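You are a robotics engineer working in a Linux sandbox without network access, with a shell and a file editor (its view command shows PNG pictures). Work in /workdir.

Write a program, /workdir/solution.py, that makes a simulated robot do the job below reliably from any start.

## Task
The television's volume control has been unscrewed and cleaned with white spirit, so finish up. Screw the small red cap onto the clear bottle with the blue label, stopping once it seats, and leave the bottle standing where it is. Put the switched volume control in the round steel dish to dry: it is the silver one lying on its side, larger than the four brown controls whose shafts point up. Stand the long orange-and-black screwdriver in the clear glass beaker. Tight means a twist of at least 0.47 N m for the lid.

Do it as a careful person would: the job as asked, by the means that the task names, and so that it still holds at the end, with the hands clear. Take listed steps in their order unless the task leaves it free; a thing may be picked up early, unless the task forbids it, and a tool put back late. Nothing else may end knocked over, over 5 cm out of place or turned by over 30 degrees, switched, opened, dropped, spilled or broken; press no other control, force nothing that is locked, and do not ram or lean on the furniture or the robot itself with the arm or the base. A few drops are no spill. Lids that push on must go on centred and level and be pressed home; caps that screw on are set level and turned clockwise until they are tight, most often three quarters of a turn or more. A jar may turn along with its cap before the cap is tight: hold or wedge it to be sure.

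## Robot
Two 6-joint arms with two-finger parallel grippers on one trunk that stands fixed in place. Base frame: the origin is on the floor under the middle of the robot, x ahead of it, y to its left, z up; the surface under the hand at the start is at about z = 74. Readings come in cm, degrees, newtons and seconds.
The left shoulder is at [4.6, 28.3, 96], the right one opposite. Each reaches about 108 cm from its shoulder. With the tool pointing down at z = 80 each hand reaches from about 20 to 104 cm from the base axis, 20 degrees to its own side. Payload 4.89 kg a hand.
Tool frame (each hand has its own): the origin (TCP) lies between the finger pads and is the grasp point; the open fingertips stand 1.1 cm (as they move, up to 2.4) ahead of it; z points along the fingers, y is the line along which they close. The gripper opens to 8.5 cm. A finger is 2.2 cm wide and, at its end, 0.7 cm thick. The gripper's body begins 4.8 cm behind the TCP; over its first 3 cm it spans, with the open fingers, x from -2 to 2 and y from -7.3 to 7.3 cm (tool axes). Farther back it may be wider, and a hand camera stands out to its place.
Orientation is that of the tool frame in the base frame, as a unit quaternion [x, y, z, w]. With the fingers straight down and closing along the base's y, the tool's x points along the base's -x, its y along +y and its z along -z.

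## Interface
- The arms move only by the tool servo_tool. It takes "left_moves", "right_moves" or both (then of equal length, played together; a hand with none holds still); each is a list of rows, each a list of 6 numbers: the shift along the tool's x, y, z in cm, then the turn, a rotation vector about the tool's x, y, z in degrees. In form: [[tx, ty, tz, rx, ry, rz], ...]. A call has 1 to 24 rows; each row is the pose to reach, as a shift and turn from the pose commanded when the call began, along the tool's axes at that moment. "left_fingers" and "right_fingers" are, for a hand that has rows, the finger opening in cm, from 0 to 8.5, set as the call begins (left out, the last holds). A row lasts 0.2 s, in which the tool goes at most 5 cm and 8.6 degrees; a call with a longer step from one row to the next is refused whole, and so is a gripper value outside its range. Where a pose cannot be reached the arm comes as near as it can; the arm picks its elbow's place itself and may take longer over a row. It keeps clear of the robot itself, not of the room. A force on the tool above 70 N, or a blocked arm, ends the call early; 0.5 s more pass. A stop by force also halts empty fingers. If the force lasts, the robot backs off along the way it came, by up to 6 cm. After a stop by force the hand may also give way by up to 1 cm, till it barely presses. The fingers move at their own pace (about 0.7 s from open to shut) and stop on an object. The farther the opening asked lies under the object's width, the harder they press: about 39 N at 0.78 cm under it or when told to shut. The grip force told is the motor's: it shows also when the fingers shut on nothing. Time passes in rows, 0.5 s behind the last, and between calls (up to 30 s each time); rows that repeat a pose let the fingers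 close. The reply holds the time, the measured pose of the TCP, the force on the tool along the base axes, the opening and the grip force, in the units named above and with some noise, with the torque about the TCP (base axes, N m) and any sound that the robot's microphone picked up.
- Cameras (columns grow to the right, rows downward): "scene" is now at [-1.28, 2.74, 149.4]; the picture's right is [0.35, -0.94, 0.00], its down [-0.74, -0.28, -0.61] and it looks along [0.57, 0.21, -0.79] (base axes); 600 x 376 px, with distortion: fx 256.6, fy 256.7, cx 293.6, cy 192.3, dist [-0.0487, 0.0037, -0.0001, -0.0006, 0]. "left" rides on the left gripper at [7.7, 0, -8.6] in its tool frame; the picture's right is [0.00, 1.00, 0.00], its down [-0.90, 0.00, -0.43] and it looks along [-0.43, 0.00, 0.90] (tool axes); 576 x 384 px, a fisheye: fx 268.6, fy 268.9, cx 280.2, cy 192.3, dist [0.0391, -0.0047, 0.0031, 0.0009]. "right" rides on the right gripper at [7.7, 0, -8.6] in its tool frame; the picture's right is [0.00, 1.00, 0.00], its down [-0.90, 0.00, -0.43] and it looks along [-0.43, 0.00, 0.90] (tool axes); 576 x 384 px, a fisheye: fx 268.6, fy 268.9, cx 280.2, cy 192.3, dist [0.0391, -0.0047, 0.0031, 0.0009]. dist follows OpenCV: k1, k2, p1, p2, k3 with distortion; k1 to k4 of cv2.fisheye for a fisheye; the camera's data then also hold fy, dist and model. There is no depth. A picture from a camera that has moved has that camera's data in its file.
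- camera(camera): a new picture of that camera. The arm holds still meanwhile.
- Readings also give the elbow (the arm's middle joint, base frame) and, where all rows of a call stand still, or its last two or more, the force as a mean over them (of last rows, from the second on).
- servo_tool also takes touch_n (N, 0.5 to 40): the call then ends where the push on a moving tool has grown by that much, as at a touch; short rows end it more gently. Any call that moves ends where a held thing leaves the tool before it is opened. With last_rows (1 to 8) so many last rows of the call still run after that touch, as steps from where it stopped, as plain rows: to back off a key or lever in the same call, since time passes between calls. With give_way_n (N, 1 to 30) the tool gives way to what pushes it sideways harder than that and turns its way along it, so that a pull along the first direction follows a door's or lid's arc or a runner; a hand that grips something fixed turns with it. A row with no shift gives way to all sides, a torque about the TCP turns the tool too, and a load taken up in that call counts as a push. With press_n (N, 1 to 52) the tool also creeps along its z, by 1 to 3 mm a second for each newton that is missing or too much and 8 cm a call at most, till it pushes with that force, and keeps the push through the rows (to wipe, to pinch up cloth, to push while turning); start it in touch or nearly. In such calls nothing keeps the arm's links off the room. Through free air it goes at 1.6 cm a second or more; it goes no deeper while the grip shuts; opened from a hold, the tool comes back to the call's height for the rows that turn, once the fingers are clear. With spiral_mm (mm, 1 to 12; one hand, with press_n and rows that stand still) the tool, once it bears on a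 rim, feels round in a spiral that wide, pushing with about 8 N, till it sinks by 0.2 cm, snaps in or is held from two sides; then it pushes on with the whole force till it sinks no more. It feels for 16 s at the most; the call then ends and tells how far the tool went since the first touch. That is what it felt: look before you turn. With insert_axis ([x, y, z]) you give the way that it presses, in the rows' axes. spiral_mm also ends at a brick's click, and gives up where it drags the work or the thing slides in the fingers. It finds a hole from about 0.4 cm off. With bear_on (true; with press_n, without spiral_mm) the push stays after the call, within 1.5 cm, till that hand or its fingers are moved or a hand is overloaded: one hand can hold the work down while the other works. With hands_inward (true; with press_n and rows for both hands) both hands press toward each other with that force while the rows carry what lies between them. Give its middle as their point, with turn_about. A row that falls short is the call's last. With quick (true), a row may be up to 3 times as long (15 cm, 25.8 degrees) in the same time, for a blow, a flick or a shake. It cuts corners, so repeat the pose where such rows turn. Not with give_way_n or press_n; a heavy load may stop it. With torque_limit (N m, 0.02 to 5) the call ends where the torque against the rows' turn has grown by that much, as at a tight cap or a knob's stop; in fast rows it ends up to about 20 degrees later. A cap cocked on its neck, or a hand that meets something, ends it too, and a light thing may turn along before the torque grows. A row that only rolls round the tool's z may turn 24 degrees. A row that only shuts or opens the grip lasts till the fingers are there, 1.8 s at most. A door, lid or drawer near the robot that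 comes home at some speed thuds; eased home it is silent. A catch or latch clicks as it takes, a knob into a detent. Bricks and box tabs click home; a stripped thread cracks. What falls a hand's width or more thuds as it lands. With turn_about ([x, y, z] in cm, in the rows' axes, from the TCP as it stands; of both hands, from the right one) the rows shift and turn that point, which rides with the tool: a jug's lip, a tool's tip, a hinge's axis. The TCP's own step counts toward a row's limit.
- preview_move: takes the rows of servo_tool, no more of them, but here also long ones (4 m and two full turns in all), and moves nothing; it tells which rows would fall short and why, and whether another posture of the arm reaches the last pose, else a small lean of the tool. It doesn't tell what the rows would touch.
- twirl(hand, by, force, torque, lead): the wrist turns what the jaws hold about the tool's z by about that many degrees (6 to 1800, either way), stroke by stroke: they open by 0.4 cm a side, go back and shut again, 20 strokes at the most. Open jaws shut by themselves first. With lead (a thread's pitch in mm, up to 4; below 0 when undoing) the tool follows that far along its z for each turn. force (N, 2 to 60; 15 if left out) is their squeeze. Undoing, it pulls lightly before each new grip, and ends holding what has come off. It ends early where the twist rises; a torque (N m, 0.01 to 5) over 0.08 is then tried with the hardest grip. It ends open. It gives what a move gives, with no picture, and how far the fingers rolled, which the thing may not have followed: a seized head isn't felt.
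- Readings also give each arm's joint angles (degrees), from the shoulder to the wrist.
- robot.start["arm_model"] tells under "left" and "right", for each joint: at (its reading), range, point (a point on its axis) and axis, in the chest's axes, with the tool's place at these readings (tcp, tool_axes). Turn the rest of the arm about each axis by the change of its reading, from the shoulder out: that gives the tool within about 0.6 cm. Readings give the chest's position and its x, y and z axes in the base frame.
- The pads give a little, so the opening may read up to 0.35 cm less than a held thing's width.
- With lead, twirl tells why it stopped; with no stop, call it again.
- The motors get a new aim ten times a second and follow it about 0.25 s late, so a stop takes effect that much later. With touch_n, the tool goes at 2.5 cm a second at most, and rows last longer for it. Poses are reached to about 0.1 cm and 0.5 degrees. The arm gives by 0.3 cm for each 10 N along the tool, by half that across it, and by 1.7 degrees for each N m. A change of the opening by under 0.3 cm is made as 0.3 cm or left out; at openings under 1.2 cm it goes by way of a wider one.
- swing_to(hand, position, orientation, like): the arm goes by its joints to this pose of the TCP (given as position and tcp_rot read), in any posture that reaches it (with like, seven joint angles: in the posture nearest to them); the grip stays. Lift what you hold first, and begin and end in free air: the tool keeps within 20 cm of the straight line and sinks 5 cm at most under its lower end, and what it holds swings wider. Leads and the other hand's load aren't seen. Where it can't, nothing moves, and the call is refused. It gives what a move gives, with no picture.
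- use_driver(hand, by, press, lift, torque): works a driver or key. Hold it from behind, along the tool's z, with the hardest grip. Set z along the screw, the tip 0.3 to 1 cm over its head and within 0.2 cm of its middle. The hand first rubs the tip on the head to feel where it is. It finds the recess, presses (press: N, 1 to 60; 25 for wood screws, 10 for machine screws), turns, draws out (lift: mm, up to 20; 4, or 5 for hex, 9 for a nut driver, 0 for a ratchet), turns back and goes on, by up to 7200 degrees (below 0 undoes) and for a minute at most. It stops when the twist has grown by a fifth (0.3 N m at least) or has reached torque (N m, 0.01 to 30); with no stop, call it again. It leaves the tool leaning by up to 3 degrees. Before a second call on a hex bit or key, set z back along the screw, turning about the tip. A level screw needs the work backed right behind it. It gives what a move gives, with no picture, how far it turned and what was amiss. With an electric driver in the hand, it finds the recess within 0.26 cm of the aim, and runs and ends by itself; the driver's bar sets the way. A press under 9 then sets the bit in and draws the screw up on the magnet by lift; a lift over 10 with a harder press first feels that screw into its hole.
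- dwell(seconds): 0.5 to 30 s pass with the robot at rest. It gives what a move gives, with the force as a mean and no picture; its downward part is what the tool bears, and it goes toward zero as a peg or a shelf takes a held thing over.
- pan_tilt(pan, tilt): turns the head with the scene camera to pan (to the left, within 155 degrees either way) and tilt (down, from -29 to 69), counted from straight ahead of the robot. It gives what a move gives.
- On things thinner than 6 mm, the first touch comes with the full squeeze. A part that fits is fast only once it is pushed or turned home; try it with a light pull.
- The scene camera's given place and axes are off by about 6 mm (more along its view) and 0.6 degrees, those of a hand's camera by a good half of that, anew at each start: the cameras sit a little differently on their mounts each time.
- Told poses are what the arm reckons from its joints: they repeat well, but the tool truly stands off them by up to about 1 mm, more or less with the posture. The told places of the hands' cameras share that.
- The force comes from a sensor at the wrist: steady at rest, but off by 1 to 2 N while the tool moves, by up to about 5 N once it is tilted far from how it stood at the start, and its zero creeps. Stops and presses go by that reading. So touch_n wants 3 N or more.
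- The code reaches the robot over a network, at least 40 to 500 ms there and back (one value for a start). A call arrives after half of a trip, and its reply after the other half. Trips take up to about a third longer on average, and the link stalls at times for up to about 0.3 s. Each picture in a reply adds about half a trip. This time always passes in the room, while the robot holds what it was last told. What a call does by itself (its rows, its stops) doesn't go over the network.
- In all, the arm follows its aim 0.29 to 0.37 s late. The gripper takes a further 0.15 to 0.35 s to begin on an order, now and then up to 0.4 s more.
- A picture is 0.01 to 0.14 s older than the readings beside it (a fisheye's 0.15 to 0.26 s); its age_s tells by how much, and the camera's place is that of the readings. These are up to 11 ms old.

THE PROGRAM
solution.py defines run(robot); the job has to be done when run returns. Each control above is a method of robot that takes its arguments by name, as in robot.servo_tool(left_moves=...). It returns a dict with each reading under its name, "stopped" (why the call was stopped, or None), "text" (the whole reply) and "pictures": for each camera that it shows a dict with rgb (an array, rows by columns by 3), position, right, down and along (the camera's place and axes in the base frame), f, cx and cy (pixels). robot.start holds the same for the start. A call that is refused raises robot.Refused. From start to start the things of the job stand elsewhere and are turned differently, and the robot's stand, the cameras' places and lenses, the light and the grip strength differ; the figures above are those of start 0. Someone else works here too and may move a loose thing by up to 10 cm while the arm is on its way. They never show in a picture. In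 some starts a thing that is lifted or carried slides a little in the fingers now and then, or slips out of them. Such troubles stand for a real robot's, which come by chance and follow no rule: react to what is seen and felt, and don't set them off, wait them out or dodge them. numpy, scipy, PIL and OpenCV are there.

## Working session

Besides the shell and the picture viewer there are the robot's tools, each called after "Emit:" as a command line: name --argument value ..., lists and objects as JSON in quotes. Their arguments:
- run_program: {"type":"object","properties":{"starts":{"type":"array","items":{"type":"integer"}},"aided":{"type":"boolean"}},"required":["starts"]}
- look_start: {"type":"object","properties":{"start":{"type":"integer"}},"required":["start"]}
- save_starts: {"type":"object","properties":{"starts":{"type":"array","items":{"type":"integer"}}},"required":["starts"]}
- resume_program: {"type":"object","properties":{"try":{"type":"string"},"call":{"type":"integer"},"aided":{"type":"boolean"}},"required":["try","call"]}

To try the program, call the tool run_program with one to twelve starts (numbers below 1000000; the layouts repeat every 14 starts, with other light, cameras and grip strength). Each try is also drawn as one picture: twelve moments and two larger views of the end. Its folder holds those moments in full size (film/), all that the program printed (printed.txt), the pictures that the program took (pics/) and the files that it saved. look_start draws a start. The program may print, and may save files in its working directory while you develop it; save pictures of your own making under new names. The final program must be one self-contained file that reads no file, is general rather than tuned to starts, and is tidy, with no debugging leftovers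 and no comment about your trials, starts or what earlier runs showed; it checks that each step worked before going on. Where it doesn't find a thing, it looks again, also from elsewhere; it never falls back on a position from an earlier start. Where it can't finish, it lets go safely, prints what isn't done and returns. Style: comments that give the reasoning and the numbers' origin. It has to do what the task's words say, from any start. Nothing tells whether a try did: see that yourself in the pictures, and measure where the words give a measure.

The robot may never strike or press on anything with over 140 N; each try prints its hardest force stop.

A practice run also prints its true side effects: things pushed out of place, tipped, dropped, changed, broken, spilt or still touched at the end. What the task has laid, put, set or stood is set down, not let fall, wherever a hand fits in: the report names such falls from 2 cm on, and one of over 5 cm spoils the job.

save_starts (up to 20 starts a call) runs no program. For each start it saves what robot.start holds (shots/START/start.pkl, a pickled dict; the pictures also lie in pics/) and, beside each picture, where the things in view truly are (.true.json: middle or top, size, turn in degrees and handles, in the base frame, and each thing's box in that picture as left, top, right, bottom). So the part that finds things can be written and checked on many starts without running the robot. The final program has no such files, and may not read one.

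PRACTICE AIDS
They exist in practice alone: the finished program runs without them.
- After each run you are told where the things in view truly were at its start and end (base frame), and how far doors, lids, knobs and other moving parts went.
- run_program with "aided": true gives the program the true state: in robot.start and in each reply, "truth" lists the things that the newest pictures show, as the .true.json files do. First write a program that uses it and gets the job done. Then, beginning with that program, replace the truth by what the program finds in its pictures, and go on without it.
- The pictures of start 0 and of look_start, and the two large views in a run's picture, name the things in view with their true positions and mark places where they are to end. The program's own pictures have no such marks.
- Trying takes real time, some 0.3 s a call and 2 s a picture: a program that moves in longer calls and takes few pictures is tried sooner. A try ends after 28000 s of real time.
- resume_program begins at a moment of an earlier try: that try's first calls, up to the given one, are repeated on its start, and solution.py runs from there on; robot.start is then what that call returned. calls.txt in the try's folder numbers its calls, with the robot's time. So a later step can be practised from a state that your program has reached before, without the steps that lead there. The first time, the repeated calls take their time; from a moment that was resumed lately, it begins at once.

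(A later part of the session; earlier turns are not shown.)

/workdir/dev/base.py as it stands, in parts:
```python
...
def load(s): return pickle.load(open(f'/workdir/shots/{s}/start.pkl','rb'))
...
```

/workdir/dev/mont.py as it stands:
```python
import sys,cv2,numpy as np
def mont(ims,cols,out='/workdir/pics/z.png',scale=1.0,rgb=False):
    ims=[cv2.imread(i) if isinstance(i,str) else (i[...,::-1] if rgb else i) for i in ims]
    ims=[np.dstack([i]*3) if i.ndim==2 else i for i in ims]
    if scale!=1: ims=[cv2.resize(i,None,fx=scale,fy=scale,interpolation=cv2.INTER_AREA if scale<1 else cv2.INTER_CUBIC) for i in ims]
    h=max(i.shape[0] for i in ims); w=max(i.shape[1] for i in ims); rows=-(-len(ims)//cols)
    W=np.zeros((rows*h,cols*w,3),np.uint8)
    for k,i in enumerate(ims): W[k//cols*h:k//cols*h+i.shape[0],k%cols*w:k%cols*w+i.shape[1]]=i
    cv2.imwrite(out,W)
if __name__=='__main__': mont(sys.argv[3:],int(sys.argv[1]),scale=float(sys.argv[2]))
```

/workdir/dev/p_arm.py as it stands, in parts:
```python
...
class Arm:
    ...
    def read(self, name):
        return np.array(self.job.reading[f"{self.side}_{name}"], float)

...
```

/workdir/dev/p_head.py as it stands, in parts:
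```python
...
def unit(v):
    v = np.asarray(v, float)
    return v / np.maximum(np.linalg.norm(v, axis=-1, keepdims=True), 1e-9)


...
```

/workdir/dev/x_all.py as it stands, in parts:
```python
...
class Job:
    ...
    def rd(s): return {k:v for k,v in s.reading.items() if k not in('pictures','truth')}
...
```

Emit:
resume_program --try "007_start0" --call 95 --aided true

```text
start 0: the program ran to its end; ended at 197 s after 23 calls; force stops 0; side effects: none; picture: runs/009_start0/film.png
truly, at the start (base frame, cm): white spirit bottle middle [87.2, -12.2, 86.1], turned 24.0 degrees; switched volume control middle [79.4, 8.9, 75.2], turned -129.0 degrees; steel parts dish middle [62.7, 25.1, 76.1], turned -175.0 degrees; cross screwdriver middle [57.9, -10.6, 75.5], turned 96.0 degrees; lab beaker middle [73.8, -13.6, 78.7], turned 88.0 degrees
truly, at the end (base frame, cm): white spirit bottle middle [87.2, -12.2, 86.1], turned 21.0 degrees; switched volume control middle [84.6, 4.2, 75.2], turned 142.0 degrees; steel parts dish middle [62.7, 25.1, 76.1], turned -175.0 degrees; cross screwdriver middle [54.7, -10.6, 74.8], turned 91.0 degrees; lab beaker middle [73.8, -13.6, 78.7], turned 88.0 degrees; lid middle [87.2, -12.2, 97.6], turned 26.0 degrees; turret board middle [83.0, -22.5, 74.9], turned -96.0 degrees; circuit board middle [82.5, -33.5, 74.8], turned -86.0 degrees; volume shaft middle [81.9, 5.5, 75.2], turned to 0.0 degrees (shut 0.0, open 300.0)
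truly, parts that move: volume shaft turns from 0 (shut) to 300 (open) degrees: 0 at the start, 0 to 0 on the way, 0 at the end
179.6 [ 58.6 -16.9  82.8 -83.8 -30.2] 3.35 [-0.17  0.02  1.41] 0 96.0 
181.8 [ 58.6 -16.9  82.8 -83.8 -30.2] 3.35 [-0.16  0.02  1.39] 0 96.0 
184.0 [ 58.6 -16.9  82.8 -83.8 -30.2] 3.35 [-0.16  0.02  1.39] 0 96.0 
186.3 [ 58.5 -16.9  82.8 -83.8 -30.2] 3.35 [-0.16  0.03  1.39] 0 96.0 
187.5 [ 58.5 -16.9  85.3 -83.8 -30.3] 3.35 [-0.17  0.04  1.4 ] 1 96.0 
188.8 [ 58.6 -16.8  87.8 -83.9 -30.1] 3.35 [-0.18 -0.05  1.38] 0 96.0 
   moved screwdriver [57.9, -10.6, 86.6] [54.8, -10.6, 74.8] 190.2
190.2 [ 58.5 -16.8  90.3 -83.9 -30.2] 0.0 [-6.55 -3.62 13.29] 171 91.0 stopped in row 2 (right hand): the held thing left
191.4 [ 58.5 -16.9  92.8 -83.9 -30.1] 0.0 [-7.77 -3.61 15.49] 173 91.0 
192.7 [ 58.5 -16.8  95.3 -83.9 -30.1] 0.0 [-9.06 -3.61 17.65] 173 91.0 
193.9 [ 58.5 -16.9  97.8 -83.9 -30.2] 0.0 [-10.25  -3.72  19.78] 173 91.0 
195.2 [ 58.5 -16.9 100.3 -83.9 -30.1] 0.0 [-11.52  -3.56  22.03] 173 91.0 
196.4 [ 58.5 -16.9 102.8 -83.9 -30.1] 0.0 [-12.73  -3.49  24.13] 173 91.0
```

```bash
cd /workdir/dev
cat > p_view.py <<'E'

# ---------------------------------------------------------------- pictures

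class View:
    """A picture with its camera. `mount` corrects the told place and axes of the
    camera: a shift (cm) and a turn (degrees), both along the camera's own axes."""

    def __init__(self, picture, mount=(0, 0, 0, 0, 0, 0)):
        self.picture = picture
        told = Rotation.from_matrix(np.array([picture[k] for k in ("right", "down", "along")]).T)
        self.place = np.array(picture["position"]) + told.apply(mount[:3])
        self.axes = (told * Rotation.from_rotvec(mount[3:], degrees=True)).as_matrix()
        self.focal = np.array([picture["f"], picture["fy"]])
        self.centre = np.array([picture["cx"], picture["cy"]])
        self.dist, self.fisheye = np.array(picture["dist"]), picture["model"] == "fisheye"

    @cached_property
    def rgb(self):
        """Colours scaled so that the bench, the largest bright grey area, is about 1."""
        rgb = self.picture["rgb"].astype(np.float32)
        soft = cv2.blur(rgb, (5, 5))[::3, ::3].reshape(-1, 3)
        low, high = soft.min(1), soft.max(1)
        grey = soft[(high - low < 0.25 * high) & (low > 0.6 * np.percentile(low, 97))]
        return rgb / np.maximum(np.median(grey if len(grey) else soft, axis=0), 1).astype(np.float32)

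    def bend(self, t2):
        """The lens's radial factor; t2 is the squared angle (fisheye) or radius."""
        k = self.dist if self.fisheye else self.dist[[0, 1, 4]]
        return np.polyval([*k[::-1], 1.0], t2)

    def project(self, points):
        q = (np.asarray(points, float) - self.place) @ self.axes
        r = np.maximum(np.hypot(q[..., 0], q[..., 1]), 1e-9)
        t = np.arctan2(r, q[..., 2])
        t = np.minimum(t, 1.6) if self.fisheye else np.tan(np.minimum(t, 1.1))
        return q[..., :2] * (t * self.bend(t * t) / r)[..., None] * self.focal + self.centre

    def rays(self, pixels):
        xy = (np.asarray(pixels, float) - self.centre) / self.focal
        t = seen = np.maximum(np.linalg.norm(xy, axis=-1, keepdims=True), 1e-9)
        for _ in range(8):
            t = seen / self.bend(t * t)
        t = t if self.fisheye else np.arctan(t)
        return np.concatenate([xy / seen * np.sin(t), np.cos(t)], -1) @ self.axes.T

    def on_plane(self, pixels, z):
        rays = self.rays(pixels)
        return self.place + rays * ((z - self.place[2]) / np.minimum(rays[..., 2:], -1e-3))

    def sample(self, image, points):
        return pick(image, self.project(points))


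def pick(image, pixels):
    """The image's values at these pixels (any shape), 0 outside it."""
    flat = pixels.reshape(-1, 2).astype(np.float32)
    rows = np.resize(flat, (-(-len(flat) // 1024), 1024, 2))
    got = cv2.remap(np.asarray(image, np.float32), rows, None, cv2.INTER_LINEAR)
    return got.reshape(-1, *image.shape[2:])[:len(flat)].reshape(pixels.shape[:-1] + image.shape[2:])


def find_edges(image, pixels, normals, reach, rising=False):
    """For each pixel the offset along its normal to the sharpest change of colour
    (or rise of brightness) within reach, and how sharp that is."""
    offsets = np.arange(-reach - 1, reach + 1.01, 0.25)
    profile = pick(image, pixels[:, None] + offsets[:, None] * normals[:, None])
    slope = ndimage.gaussian_filter1d(profile, 3.0, axis=1, order=1, mode="nearest")[:, 4:-4] * 4
    slope = slope if slope.ndim == 3 else slope[..., None]
    sharp = np.maximum(slope.mean(2), 0) if rising else np.linalg.norm(slope, axis=2)
    peak = sharp.max(1, keepdims=True)
    near = np.abs(np.arange(sharp.shape[1]) - sharp.argmax(1)[:, None]) <= 5
    weight = np.maximum(sharp - 0.7 * peak, 0) * near + 1e-9
    return (weight * offsets[4:-4]).sum(1) / weight.sum(1), peak[:, 0]


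def fit_outline(outline, guess, spread, stages):
    """Fits outline(params) -> (pixels, outward normals) to a picture's edges.
    Each stage is (image, reach in pixels, rising only, least sharpness); `spread`
    says how far each parameter may be from the guess. Gives the parameters and
    the share of the outline that then lies on an edge."""
    guess = params = np.array(guess, float)
    for image, reach, rising, least in stages:
        pixels, normals = outline(params)
        offset, sharp = find_edges(image, pixels, normals, reach, rising)
        target, weight = pixels + offset[:, None] * normals, np.clip(sharp / least - 1, 0, 1)

        def misfit(p):
            return ((outline(p)[0] - target) * normals).sum(1)

        params = least_squares(lambda p: np.append(misfit(p) * weight, 0.3 * (p - guess) / spread),
                               params, loss="soft_l1", f_scale=0.2 + 0.08 * reach, x_scale=spread).x
    return params, float(np.mean((np.abs(misfit(params)) < 0.8) & (weight > 0)))


def pad_edges():
    """Points on the edges of the open pads that stand out against the bench (tool
    frame), each with a second point a little farther along its edge."""
    inner, outer, tip = PAD
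    points = []
    for s in (1, -1):
        corners = np.array([(1.1, s * outer, tip - 1.0), (1.1, s * outer, tip), (1.1, s * inner, tip),
                            (-1.1, s * inner, tip), (-1.1, s * inner, tip - 2.6)])[::s]
        for a, b, n in zip(corners[:-1], corners[1:], (5, 4, 10, 10)[::s]):
            points += [(a + t * (b - a), a + (t + 0.01) * (b - a)) for t in np.linspace(0.2, 0.8, n)]
    return np.array(points)


def calibrate(pictures, frame):
    """How a hand camera sits on its mount, from where it sees its own open pads.
    `frame` is the tool's place and axes in the last picture."""
    # The fingers stay put while the background changes: the brightest of all shows them best.
    image = np.max([View(p).rgb.mean(2) for p in pictures], axis=0)
    points = frame[0] + pad_edges() @ frame[1].T

    def outline(mount):
        pixels = View(pictures[-1], mount).project(points)
        way = unit(pixels[:, 1] - pixels[:, 0])
        return pixels[:, 0], np.stack([way[:, 1], -way[:, 0]], -1) * SIGN

    def contrast(mount):
        pixels, normals = outline(mount)
        return np.mean(pick(image, pixels + 2.5 * normals) - pick(image, pixels - 2.5 * normals))

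    steps = np.arange(-0.75, 0.76, 0.15)
    rough = max(((x, y, z, 0, 0, 0) for x in steps for y in steps for z in steps), key=contrast)
    stages = [(image, reach, True, 0.03) for reach in (4, 2.5, 1.5)]
    return fit_outline(outline, rough, np.array([0.3, 0.3, 0.3, 0.1, 0.1, 0.3]), stages)

E
sed -i '1i from functools import cached_property\n' p_head.py
cat > ld.py <<'E'
import pickle,glob,sys
for f in sys.argv[0:0]+['p_head.py','p_arm.py','p_plan.py','p_view.py']: exec(open('/workdir/dev/'+f).read())
from mont import mont
def shots(r): return pickle.load(open(f'/workdir/runs/{r}/shots.pkl','rb'))
def frame(rd,c): return np.array(rd[c+'_position']),Rotation.from_quat(rd[c+'_tcp_rot']).as_matrix()
E
cat > t8.py <<'E'
exec(open('ld.py').read())
PAD=(4.26,4.92,1.1); SIGN=1
ims=[]
for r in ['006_start2','007_start0','007_start4','007_start5','007_start8']:
    S=shots(r)
    for c in ('left','right'):
        P=[s for s in S if s[0]=='survey' and s[1]==c]
        m,sh=calibrate([s[2] for s in P],frame(P[-1][3],c)); print(r,c,np.round(m,2),round(sh,2))
        im=np.max([s[2]['rgb'] for s in P],0); im=cv2.resize(im,None,fx=3,fy=3,interpolation=cv2.INTER_CUBIC); f=frame(P[-1][3],c)
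        for u in View(P[-1][2],m).project(f[0]+pad_edges()[:,0]@f[1].T): cv2.circle(im,tuple(int(t) for t in (u+.5)*3),1,(255,0,0),-1)
        ims+=[im[680:980,440:640],im[680:980,1080:1280]]
mont(ims[:6],6,rgb=True)
E
python3 t8.py
```

```text
006_start2 left [ 0.92  0.57 -0.19 -0.    0.01 -0.04] 0.22
006_start2 right [ 0.8  -0.81 -0.78 -0.   -0.01 -0.05] 0.1
007_start0 left [ 0.68 -0.51 -0.89 -0.01  0.   -0.2 ] 0.16
007_start0 right [0.48 0.7  0.48 0.   0.01 0.03] 0.22
007_start4 left [-0.45 -0.72 -0.73 -0.01  0.01  0.04] 0.1
007_start4 right [-0.71 -0.37 -0.06 -0.    0.01  0.  ] 0.12
007_start5 left [-0.72 -0.86 -0.8   0.    0.01  0.03] 0.14
007_start5 right [ 0.79 -0.82 -0.63 -0.   -0.01 -0.04] 0.1
007_start8 left [-0.68  0.75  0.54  0.    0.    0.04] 0.19
007_start8 right [ 0.83  0.92 -0.16 -0.01  0.   -0.07] 0.22
```

View /workdir/pics/z.png

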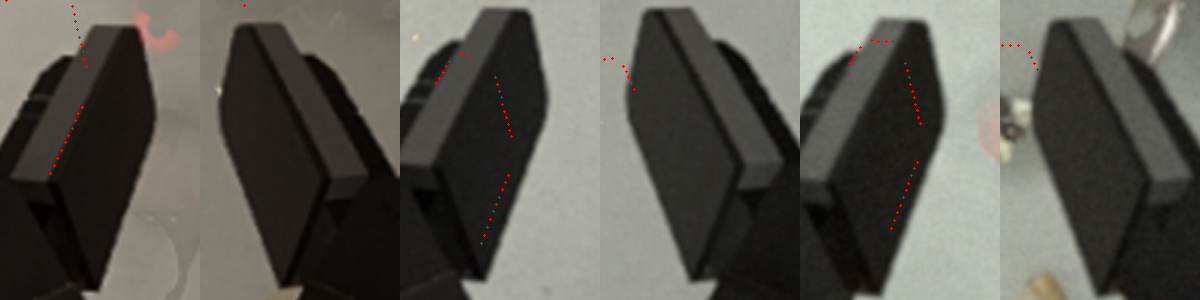

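```bash
cd /workdir/dev; ls -la; cat p_head.py p_arm.py
```

```text
total 120
drwxr-xr-x 2 agent agent  4096 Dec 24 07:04 .
drwxr-xr-x 7 agent agent  4096 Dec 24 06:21 ..
-rw-r--r-- 1 agent agent  3850 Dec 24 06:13 base.py
-rw-r--r-- 1 agent agent  1722 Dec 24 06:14 explore.py
-rw-r--r-- 1 agent agent   457 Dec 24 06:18 explore2.py
-rw-r--r-- 1 agent agent   332 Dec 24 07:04 ld.py
-rw-r--r-- 1 agent agent   718 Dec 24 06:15 mont.py
-rw-r--r-- 1 agent agent  7306 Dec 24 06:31 p_arm.py
-rw-r--r-- 1 agent agent  1251 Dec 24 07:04 p_head.py
-rw-r--r-- 1 agent agent  4937 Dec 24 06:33 p_plan.py
-rw-r--r-- 1 agent agent  6474 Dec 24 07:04 p_view.py
-rw-r--r-- 1 agent agent  1159 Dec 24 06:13 t1.py
-rw-r--r-- 1 agent agent  1315 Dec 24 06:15 t2.py
-rw-r--r-- 1 agent agent   339 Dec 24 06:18 t3.py
-rw-r--r-- 1 agent agent   730 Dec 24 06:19 t4.py
-rw-r--r-- 1 agent agent   667 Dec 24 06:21 t5.py
-rw-r--r-- 1 agent agent  1512 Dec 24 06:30 t6.py
-rw-r--r-- 1 agent agent   590 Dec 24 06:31 t7.py
-rw-r--r-- 1 agent agent   686 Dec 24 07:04 t8.py
-rw-r--r-- 1 agent agent 10755 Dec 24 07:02 x_all.py
-rw-r--r-- 1 agent agent  2782 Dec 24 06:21 x_cap.py
-rw-r--r-- 1 agent agent  1461 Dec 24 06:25 x_cap2.py
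-rw-r--r-- 1 agent agent 10991 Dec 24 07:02 x_t.py
from functools import cached_property

import cv2
import numpy as np
from scipy import ndimage
from scipy.optimize import least_squares
from scipy.spatial.distance import cdist
from scipy.spatial.transform import Rotation

# Lengths are in cm, angles in degrees, places in the base frame.
TABLE = 74.0
UP = np.array([0.0, 0.0, 1.0])

CAP_RADIUS, CAP_HEIGHT = 1.72, 2.2
BOTTLE_RADIUS, BOTTLE_TOP = 3.8, TABLE + 24.3
DISH_RADIUS, DISH_TOP = 7.3, TABLE + 4.2
BEAKER_RADIUS, BEAKER_TOP = 3.55, TABLE + 9.5
DRIVER_TIP, DRIVER_SLOPE = 15.8, 4.3


class Trouble(Exception):
    """A step did not work out; the text says what was seen or felt."""


def unit(v):
    v = np.asarray(v, float)
    return v / np.maximum(np.linalg.norm(v, axis=-1, keepdims=True), 1e-9)


def level(heading):
    """The level unit vector with this heading."""
    a = np.radians(heading)
    return np.stack([np.cos(a), np.sin(a), np.zeros_like(a)], -1)


def bearing(v):
    return np.degrees(np.arctan2(v[..., 1], v[..., 0]))


def wrap(angle):
    return (angle + 180.0) % 360.0 - 180.0


def at_height(place, z):
    return np.array([place[0], place[1], z])


def apart(a, b):
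    """Level distance between two places."""
    return float(np.hypot(a[0] - b[0], a[1] - b[1]))


# ---------------------------------------------------------------- the arms
# A pose is [x, y, z, heading, lean]. The fingers always close along a level
# line; they point down at lean 0 and swing up toward the heading as it grows.

def pose_at(place, heading, lean):
    return np.array([*place, heading, lean], float)


def tool_axes(pose):
    """The tool's x, y and z as columns, for one pose or an array of them."""
    pose = np.asarray(pose, float)
    ahead, side = level(pose[..., 3]), level(pose[..., 3] + 90)
    lean = np.radians(pose[..., 4])[..., None]
    z = ahead * np.sin(lean) - UP * np.cos(lean)
    return np.stack([np.cross(side, z), side, z], -1)


def shifted(pose, by):
    return pose + np.array([*by, 0.0, 0.0])


def backed(pose, distance):
    """The pose drawn back along its fingers."""
    return shifted(pose, -distance * tool_axes(pose)[:, 2])


def between(waypoints, step=3.5, turn=7.0):
    """The waypoints joined by straight rows, without the first pose."""
    rows = []
    for a, b in zip(waypoints[:-1], waypoints[1:]):
        d = b - a
        n = int(np.ceil(max(np.linalg.norm(d[:3]) / step, np.hypot(*d[3:]) / turn, 1)))
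        rows += [a + d * (i + 1) / n for i in range(n)]
    return np.array(rows)


def fingertip(gap):
    """How far the tips stand ahead of the TCP: 1.1 cm open, 2.4 cm shut."""
    return np.interp(gap, [0, 2, 3.5, 5, 6.5, 7.5, 8.5], [2.4, 2.4, 2.3, 2.1, 1.8, 1.5, 1.1])


def hand_balls(gap):
    """Balls [x, y, z, radius] in the tool frame that cover the hand and its camera."""
    tip, y = fingertip(gap), gap / 2
    balls = [(0, 0, -7, 2.6), (0, 0, -12, 4.2), (0, 0, -16, 4.2), (0, 0, -20, 4.2),
             (0, 0, -24, 4.6), (0, 0, -27.5, 4.4), (8.2, 0, -9.6, 2.1), (5.3, 0, -11, 1.6),
             (-4.6, 0, -9.9, 2.4)]
    for s in (1, -1):
        balls += [(x, s * (y + 0.4), tip - z, 0.55) for x in (-0.65, 0.65) for z in (0.5, 1.7, 2.9)]
        balls += [(0, s * (y + 1.4), tip - 4.8, 1.7), (0, s * (4.4 + 0.15 * gap), tip - 8.7, 2.0),
                  (0, s * 3.0, -7.5, 2.2)]
    return np.array(balls, float)


class Arm:
    """One arm: where it is, what it can reach, and its moves."""

    def __init__(self, job, side):
        self.job, self.side = job, side
        start = job.robot.start
        model = start["arm_model"][side]
        chest = np.array(start["chest axes"])
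        self.base, _, _, elbow, wrist, on_link, _ = model["point"] @ chest + start["chest position"]
        across, along = model["axis"][1] @ chest, model["tool_axes"][2] @ chest
        tcp = model["tcp"] @ chest + start["chest position"]
        self.hand = (tcp - on_link) @ along
        centre = tcp - self.hand * along

        def flat(v):
            return np.linalg.norm(v - across * (v @ across))

        self.upper, self.fore = flat(elbow - self.base), flat(wrist - elbow)
        self.link, self.offset = flat(centre - wrist), (centre - self.base) @ across
        self.home = pose_at((45, np.sign(self.base[1]) * 32, TABLE + 38), 0, 0)

    def read(self, name):
        return np.array(self.job.reading[f"{self.side}_{name}"], float)

    @property
    def gap(self):
        return float(self.read("finger_gap"))

    @property
    def frame(self):
        return self.read("position"), Rotation.from_quat(self.read("tcp_rot")).as_matrix()

    @property
    def pose(self):
        place, axes = self.frame
        heading = bearing(axes[:, 1]) - 90
        lean = np.degrees(np.arctan2(axes[:, 2] @ level(heading), -axes[2, 2]))
        return self.unwound(pose_at(place, heading, lean))

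    def facing(self, place):
        """The heading of the arm's plane when its wrist is over this place."""
        d = np.asarray(place)[..., :2] - self.base[:2]
        reach = np.maximum(np.linalg.norm(d, axis=-1), 20)
        return bearing(d) - np.degrees(np.arcsin(self.offset / reach))

    def unwound(self, pose):
        """The same pose with the heading that the last joint reaches without a full turn."""
        middle = self.facing(pose[:3] - self.hand * tool_axes(pose)[:, 2])
        return pose_at(pose[:3], middle + wrap(pose[3] - middle), pose[4])

    def solve(self, poses, gap):
        """Closed-form posture (elbow up) for each pose: whether it is comfortably
        within reach, and balls that cover hand, wrist and forearm."""
        poses = np.atleast_2d(poses)
        axes = tool_axes(poses)
        x, z = axes[..., 0], axes[..., 2]
        centre = poses[:, :3] - self.hand * z
        plane = self.facing(centre)
        ahead, across = level(plane), level(plane + 90)
        link = unit(np.cross(z, across))
        wrist = centre - self.link * link - self.offset * across
        out, up = ((wrist - self.base) * ahead).sum(1), wrist[:, 2] - self.base[2]
        span = np.hypot(out, up)
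        cos_bend = (span ** 2 - self.upper ** 2 - self.fore ** 2) / (2 * self.upper * self.fore)
        bend = np.arccos(np.clip(cos_bend, -1, 1))
        rise = np.arctan2(up, out) + np.arctan2(self.fore * np.sin(bend),
                                                self.upper + self.fore * np.cos(bend))
        elbow = self.base + self.upper * (ahead * np.cos(rise)[:, None] + UP * np.sin(rise)[:, None])
        roll = np.degrees(np.arccos(np.clip(-(x * link).sum(1), -1, 1)))
        # Stay off the stretched and the folded elbow, the wrist's singularity
        # and the last joint's stop at 175 degrees.
        good = ((bend > np.radians(12)) & (bend < np.radians(150)) & (roll < 168)
                & (np.abs((z * across).sum(1)) < 0.9))
        local = hand_balls(gap)
        places = [poses[:, None, :3] + np.einsum("nij,kj->nki", axes, local[:, :3])]
        radii = list(local[:, 3])
        for t in (0.5, 1.0, 1.15):
            places.append((centre - t * self.link * link)[:, None])
            radii.append(4.6)
        for t in (0.5, 0.0):
            places.append((wrist + t * self.offset * across)[:, None])
            radii.append(4.8)
        for t in np.linspace(0.15, 1, 6):
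            places.append((wrist + t * (elbow - wrist))[:, None])
            radii.append(5.0)
        return good, np.concatenate(places, 1), np.array(radii)

    def send(self, rows, fingers=None, **options):
        """One servo call; the rows are relative to the tool."""
        if fingers is not None:
            options[f"{self.side}_fingers"] = float(np.clip(fingers, 0, 8.5))
        options[f"{self.side}_moves"] = np.round(rows, 3).tolist()
        self.job.reading = self.job.robot.servo_tool(**options)
        return self.job.reading["stopped"]

    def follow(self, poses, **options):
        """Goes through the poses; gives the reason if the robot stopped early."""
        for first in range(0, len(poses), 24):
            part = poses[first:first + 24]
            place, axes = self.frame
            turns = Rotation.from_matrix(axes.T @ tool_axes(part)).as_rotvec(degrees=True)
            stopped = self.send(np.hstack([(part[:, :3] - place) @ axes, turns]), **options)
            if stopped:
                return stopped
        return None

    def line(self, goal, step=2.0, **options):
        return self.follow(between([self.pose, self.unwound(goal)], step), **options)

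    def fingers(self, gap):
        self.send(np.zeros((4, 6)), fingers=gap)
```

```bash
cd /workdir/dev; cat p_plan.py p_view.py ld.py mont.py t8.py
```

```text
# ---------------------------------------------------------------- keeping clear

def posts_of(name, place):
    """Upright cylinders [x, y, radius, top] that cover one of the job's things."""
    x, y = place[:2]
    if name == "bottle":
        return [(x, y, BOTTLE_RADIUS, TABLE + 17), (x, y, 2.9, TABLE + 20), (x, y, 1.9, BOTTLE_TOP + 0.6)]
    if name == "dish":
        return [(*(place[:2] + DISH_RADIUS * level(a)[:2]), 0.7, DISH_TOP) for a in range(0, 360, 12)]
    if name == "screwdriver":
        way = level(place[2])[:2]
        return ([(*(place[:2] + t * way), 1.7, TABLE + 3.1) for t in np.arange(-3, 4.6, 1.5)]
                + [(*(place[:2] + t * way), 0.6, TABLE + 1.6) for t in np.arange(6, DRIVER_TIP, 1.0)])
    return [{"cap": (x, y, CAP_RADIUS, TABLE + CAP_HEIGHT), "control": (x, y, 2.6, TABLE + 2.4),
             "beaker": (x, y, BEAKER_RADIUS + 0.3, BEAKER_TOP)}[name]]


class Room:
    """What one arm has to keep clear of: the table, the things, the clutter, the other arm."""

    def __init__(self, arm, without=(), gap=None, load=()):
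        job = arm.job
        self.arm, self.clutter, self.load = arm, job.clutter, np.reshape(load, (-1, 4))
        self.gap = arm.gap if gap is None else gap
        posts = [p for name, place in job.places.items() if name not in without
                 for p in posts_of(name, place)]
        self.posts = np.reshape(posts + job.extra_posts, (-1, 4))
        other = job.left if arm is job.right else job.right
        _, balls, self.other_radii = other.solve(other.pose, other.gap)
        self.other = balls[0]

    def clearance(self, poses):
        """The least free distance at each pose; minus infinity if it is out of reach."""
        poses = np.atleast_2d(poses)
        good, balls, radii = self.arm.solve(poses, self.gap)
        free = np.full(len(poses), -np.inf)
        if not good.any():
            return free
        poses, balls = poses[good], balls[good]
        # The fingers, the only small balls, come down to the table on purpose.
        least = (balls[..., 2] - radii - TABLE)[:, radii > 1].min(1)
        if len(self.load):
            carried = poses[:, None, :3] + np.einsum("nij,kj->nki", tool_axes(poses), self.load[:, :3])
            least = np.minimum(least, (carried[..., 2] - self.load[:, 3] - TABLE).min(1))
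            balls, radii = np.concatenate([balls, carried], 1), np.append(radii, self.load[:, 3])
        if len(self.posts):
            out = np.linalg.norm(balls[..., None, :2] - self.posts[:, :2], axis=-1) - self.posts[:, 2]
            over = balls[..., None, 2] - self.posts[:, 3]
            off = np.hypot(np.maximum(out, 0), np.maximum(over, 0)) + np.minimum(np.maximum(out, over), 0)
            least = np.minimum(least, (off.min(2) - radii).min(1))
        if self.clutter is not None:
            least = np.minimum(least, (self.clutter.distance(balls) - radii).min(1))
        off = cdist(balls.reshape(-1, 3), self.other) - self.other_radii
        free[good] = np.minimum(least, (off.min(1).reshape(len(poses), -1) - radii).min(1))
        return free

    def along(self, waypoints, step=1.5):
        """The least clearance on straight lines through the waypoints."""
        return self.clearance(np.vstack([waypoints[:1], between(waypoints, step, 5.0)])).min()

    def route(self, start, goal):
        """A short way with plenty of room, by at most two raised waypoints; None if there is none."""
        def raised(pose):
            inward = unit(at_height(self.arm.base - pose[:3], 0))
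            options = [shifted(pose, up * UP + back * inward) for up in (0, 7, 14, 22, 30)
                       for back in (0, 10, 22) if pose[2] + up < max(TABLE + 42, pose[2] + 8)]
            return [self.arm.unwound(p) for p in options]

        def cost(a, b):
            rows = between([a, b], 2.5, 6.0)
            free = self.clearance(rows)
            if free.min() < floor:
                return np.inf
            length = np.linalg.norm(b[:3] - a[:3]) + 0.1 * np.hypot(*(b - a)[3:])
            # Close shaves cost extra, since a loose thing may have been shifted meanwhile.
            return length * (1 + 0.4 * np.mean(np.maximum(7 - free, 0) ** 2))

        here = self.clearance(start)[0]
        floor = min(1.5, self.clearance(goal)[0] - 0.2, here - 0.2 if here > -np.inf else 0.0)
        if floor == -np.inf:
            return None
        firsts = [(cost(start, a), a) for a in raised(start) + [self.arm.home]]
        lasts = [(cost(b, goal), b) for b in raised(goal)]
        best, way = np.inf, None
        for ends, a, b in sorted(((ca + cb, a, b) for ca, a in firsts for cb, b in lasts),
                                 key=lambda option: option[0]):
            if ends + np.linalg.norm(b[:3] - a[:3]) < best:
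                total = ends + cost(a, b)
                if total < best:
                    best, way = total, [start, a, b, goal]
        return way


# ---------------------------------------------------------------- pictures

class View:
    """A picture with its camera. `mount` corrects the told place and axes of the
    camera: a shift (cm) and a turn (degrees), both along the camera's own axes."""

    def __init__(self, picture, mount=(0, 0, 0, 0, 0, 0)):
        self.picture = picture
        told = Rotation.from_matrix(np.array([picture[k] for k in ("right", "down", "along")]).T)
        self.place = np.array(picture["position"]) + told.apply(mount[:3])
        self.axes = (told * Rotation.from_rotvec(mount[3:], degrees=True)).as_matrix()
        self.focal = np.array([picture["f"], picture["fy"]])
        self.centre = np.array([picture["cx"], picture["cy"]])
        self.dist, self.fisheye = np.array(picture["dist"]), picture["model"] == "fisheye"

    @cached_property
    def rgb(self):
        """Colours scaled so that the bench, the largest bright grey area, is about 1."""
        rgb = self.picture["rgb"].astype(np.float32)
        soft = cv2.blur(rgb, (5, 5))[::3, ::3].reshape(-1, 3)
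        low, high = soft.min(1), soft.max(1)
        grey = soft[(high - low < 0.25 * high) & (low > 0.6 * np.percentile(low, 97))]
        return rgb / np.maximum(np.median(grey if len(grey) else soft, axis=0), 1).astype(np.float32)

    def bend(self, t2):
        """The lens's radial factor; t2 is the squared angle (fisheye) or radius."""
        k = self.dist if self.fisheye else self.dist[[0, 1, 4]]
        return np.polyval([*k[::-1], 1.0], t2)

    def project(self, points):
        q = (np.asarray(points, float) - self.place) @ self.axes
        r = np.maximum(np.hypot(q[..., 0], q[..., 1]), 1e-9)
        t = np.arctan2(r, q[..., 2])
        t = np.minimum(t, 1.6) if self.fisheye else np.tan(np.minimum(t, 1.1))
        return q[..., :2] * (t * self.bend(t * t) / r)[..., None] * self.focal + self.centre

    def rays(self, pixels):
        xy = (np.asarray(pixels, float) - self.centre) / self.focal
        t = seen = np.maximum(np.linalg.norm(xy, axis=-1, keepdims=True), 1e-9)
        for _ in range(8):
            t = seen / self.bend(t * t)
        t = t if self.fisheye else np.arctan(t)
        return np.concatenate([xy / seen * np.sin(t), np.cos(t)], -1) @ self.axes.T

    def on_plane(self, pixels, z):
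        rays = self.rays(pixels)
        return self.place + rays * ((z - self.place[2]) / np.minimum(rays[..., 2:], -1e-3))

    def sample(self, image, points):
        return pick(image, self.project(points))


def pick(image, pixels):
    """The image's values at these pixels (any shape), 0 outside it."""
    flat = pixels.reshape(-1, 2).astype(np.float32)
    rows = np.resize(flat, (-(-len(flat) // 1024), 1024, 2))
    got = cv2.remap(np.asarray(image, np.float32), rows, None, cv2.INTER_LINEAR)
    return got.reshape(-1, *image.shape[2:])[:len(flat)].reshape(pixels.shape[:-1] + image.shape[2:])


def find_edges(image, pixels, normals, reach, rising=False):
    """For each pixel the offset along its normal to the sharpest change of colour
    (or rise of brightness) within reach, and how sharp that is."""
    offsets = np.arange(-reach - 1, reach + 1.01, 0.25)
    profile = pick(image, pixels[:, None] + offsets[:, None] * normals[:, None])
    slope = ndimage.gaussian_filter1d(profile, 3.0, axis=1, order=1, mode="nearest")[:, 4:-4] * 4
    slope = slope if slope.ndim == 3 else slope[..., None]
    sharp = np.maximum(slope.mean(2), 0) if rising else np.linalg.norm(slope, axis=2)
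    peak = sharp.max(1, keepdims=True)
    near = np.abs(np.arange(sharp.shape[1]) - sharp.argmax(1)[:, None]) <= 5
    weight = np.maximum(sharp - 0.7 * peak, 0) * near + 1e-9
    return (weight * offsets[4:-4]).sum(1) / weight.sum(1), peak[:, 0]


def fit_outline(outline, guess, spread, stages):
    """Fits outline(params) -> (pixels, outward normals) to a picture's edges.
    Each stage is (image, reach in pixels, rising only, least sharpness); `spread`
    says how far each parameter may be from the guess. Gives the parameters and
    the share of the outline that then lies on an edge."""
    guess = params = np.array(guess, float)
    for image, reach, rising, least in stages:
        pixels, normals = outline(params)
        offset, sharp = find_edges(image, pixels, normals, reach, rising)
        target, weight = pixels + offset[:, None] * normals, np.clip(sharp / least - 1, 0, 1)

        def misfit(p):
            return ((outline(p)[0] - target) * normals).sum(1)

        params = least_squares(lambda p: np.append(misfit(p) * weight, 0.3 * (p - guess) / spread),
                               params, loss="soft_l1", f_scale=0.2 + 0.08 * reach, x_scale=spread).x
    return params, float(np.mean((np.abs(misfit(params)) < 0.8) & (weight > 0)))


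def pad_edges():
    """Points on the edges of the open pads that stand out against the bench (tool
    frame), each with a second point a little farther along its edge."""
    inner, outer, tip = PAD
    points = []
    for s in (1, -1):
        corners = np.array([(1.1, s * outer, tip - 1.0), (1.1, s * outer, tip), (1.1, s * inner, tip),
                            (-1.1, s * inner, tip), (-1.1, s * inner, tip - 2.6)])[::s]
        for a, b, n in zip(corners[:-1], corners[1:], (5, 4, 10, 10)[::s]):
            points += [(a + t * (b - a), a + (t + 0.01) * (b - a)) for t in np.linspace(0.2, 0.8, n)]
    return np.array(points)


def calibrate(pictures, frame):
    """How a hand camera sits on its mount, from where it sees its own open pads.
    `frame` is the tool's place and axes in the last picture."""
    # The fingers stay put while the background changes: the brightest of all shows them best.
    image = np.max([View(p).rgb.mean(2) for p in pictures], axis=0)
    points = frame[0] + pad_edges() @ frame[1].T

    def outline(mount):
        pixels = View(pictures[-1], mount).project(points)
        way = unit(pixels[:, 1] - pixels[:, 0])
        return pixels[:, 0], np.stack([way[:, 1], -way[:, 0]], -1) * SIGN

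    def contrast(mount):
        pixels, normals = outline(mount)
        return np.mean(pick(image, pixels + 2.5 * normals) - pick(image, pixels - 2.5 * normals))

    steps = np.arange(-0.75, 0.76, 0.15)
    rough = max(((x, y, z, 0, 0, 0) for x in steps for y in steps for z in steps), key=contrast)
    stages = [(image, reach, True, 0.03) for reach in (4, 2.5, 1.5)]
    return fit_outline(outline, rough, np.array([0.3, 0.3, 0.3, 0.1, 0.1, 0.3]), stages)

import pickle,glob,sys
for f in sys.argv[0:0]+['p_head.py','p_arm.py','p_plan.py','p_view.py']: exec(open('/workdir/dev/'+f).read())
from mont import mont
def shots(r): return pickle.load(open(f'/workdir/runs/{r}/shots.pkl','rb'))
def frame(rd,c): return np.array(rd[c+'_position']),Rotation.from_quat(rd[c+'_tcp_rot']).as_matrix()
import sys,cv2,numpy as np
def mont(ims,cols,out='/workdir/pics/z.png',scale=1.0,rgb=False):
    ims=[cv2.imread(i) if isinstance(i,str) else (i[...,::-1] if rgb else i) for i in ims]
    ims=[np.dstack([i]*3) if i.ndim==2 else i for i in ims]
    if scale!=1: ims=[cv2.resize(i,None,fx=scale,fy=scale,interpolation=cv2.INTER_AREA if scale<1 else cv2.INTER_CUBIC) for i in ims]
    h=max(i.shape[0] for i in ims); w=max(i.shape[1] for i in ims); rows=-(-len(ims)//cols)
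    W=np.zeros((rows*h,cols*w,3),np.uint8)
    for k,i in enumerate(ims): W[k//cols*h:k//cols*h+i.shape[0],k%cols*w:k%cols*w+i.shape[1]]=i
    cv2.imwrite(out,W)
if __name__=='__main__': mont(sys.argv[3:],int(sys.argv[1]),scale=float(sys.argv[2]))
exec(open('ld.py').read())
PAD=(4.26,4.92,1.1); SIGN=1
ims=[]
for r in ['006_start2','007_start0','007_start4','007_start5','007_start8']:
    S=shots(r)
    for c in ('left','right'):
        P=[s for s in S if s[0]=='survey' and s[1]==c]
        m,sh=calibrate([s[2] for s in P],frame(P[-1][3],c)); print(r,c,np.round(m,2),round(sh,2))
        im=np.max([s[2]['rgb'] for s in P],0); im=cv2.resize(im,None,fx=3,fy=3,interpolation=cv2.INTER_CUBIC); f=frame(P[-1][3],c)
        for u in View(P[-1][2],m).project(f[0]+pad_edges()[:,0]@f[1].T): cv2.circle(im,tuple(int(t) for t in (u+.5)*3),1,(255,0,0),-1)
        ims+=[im[680:980,440:640],im[680:980,1080:1280]]
mont(ims[:6],6,rgb=True)
```

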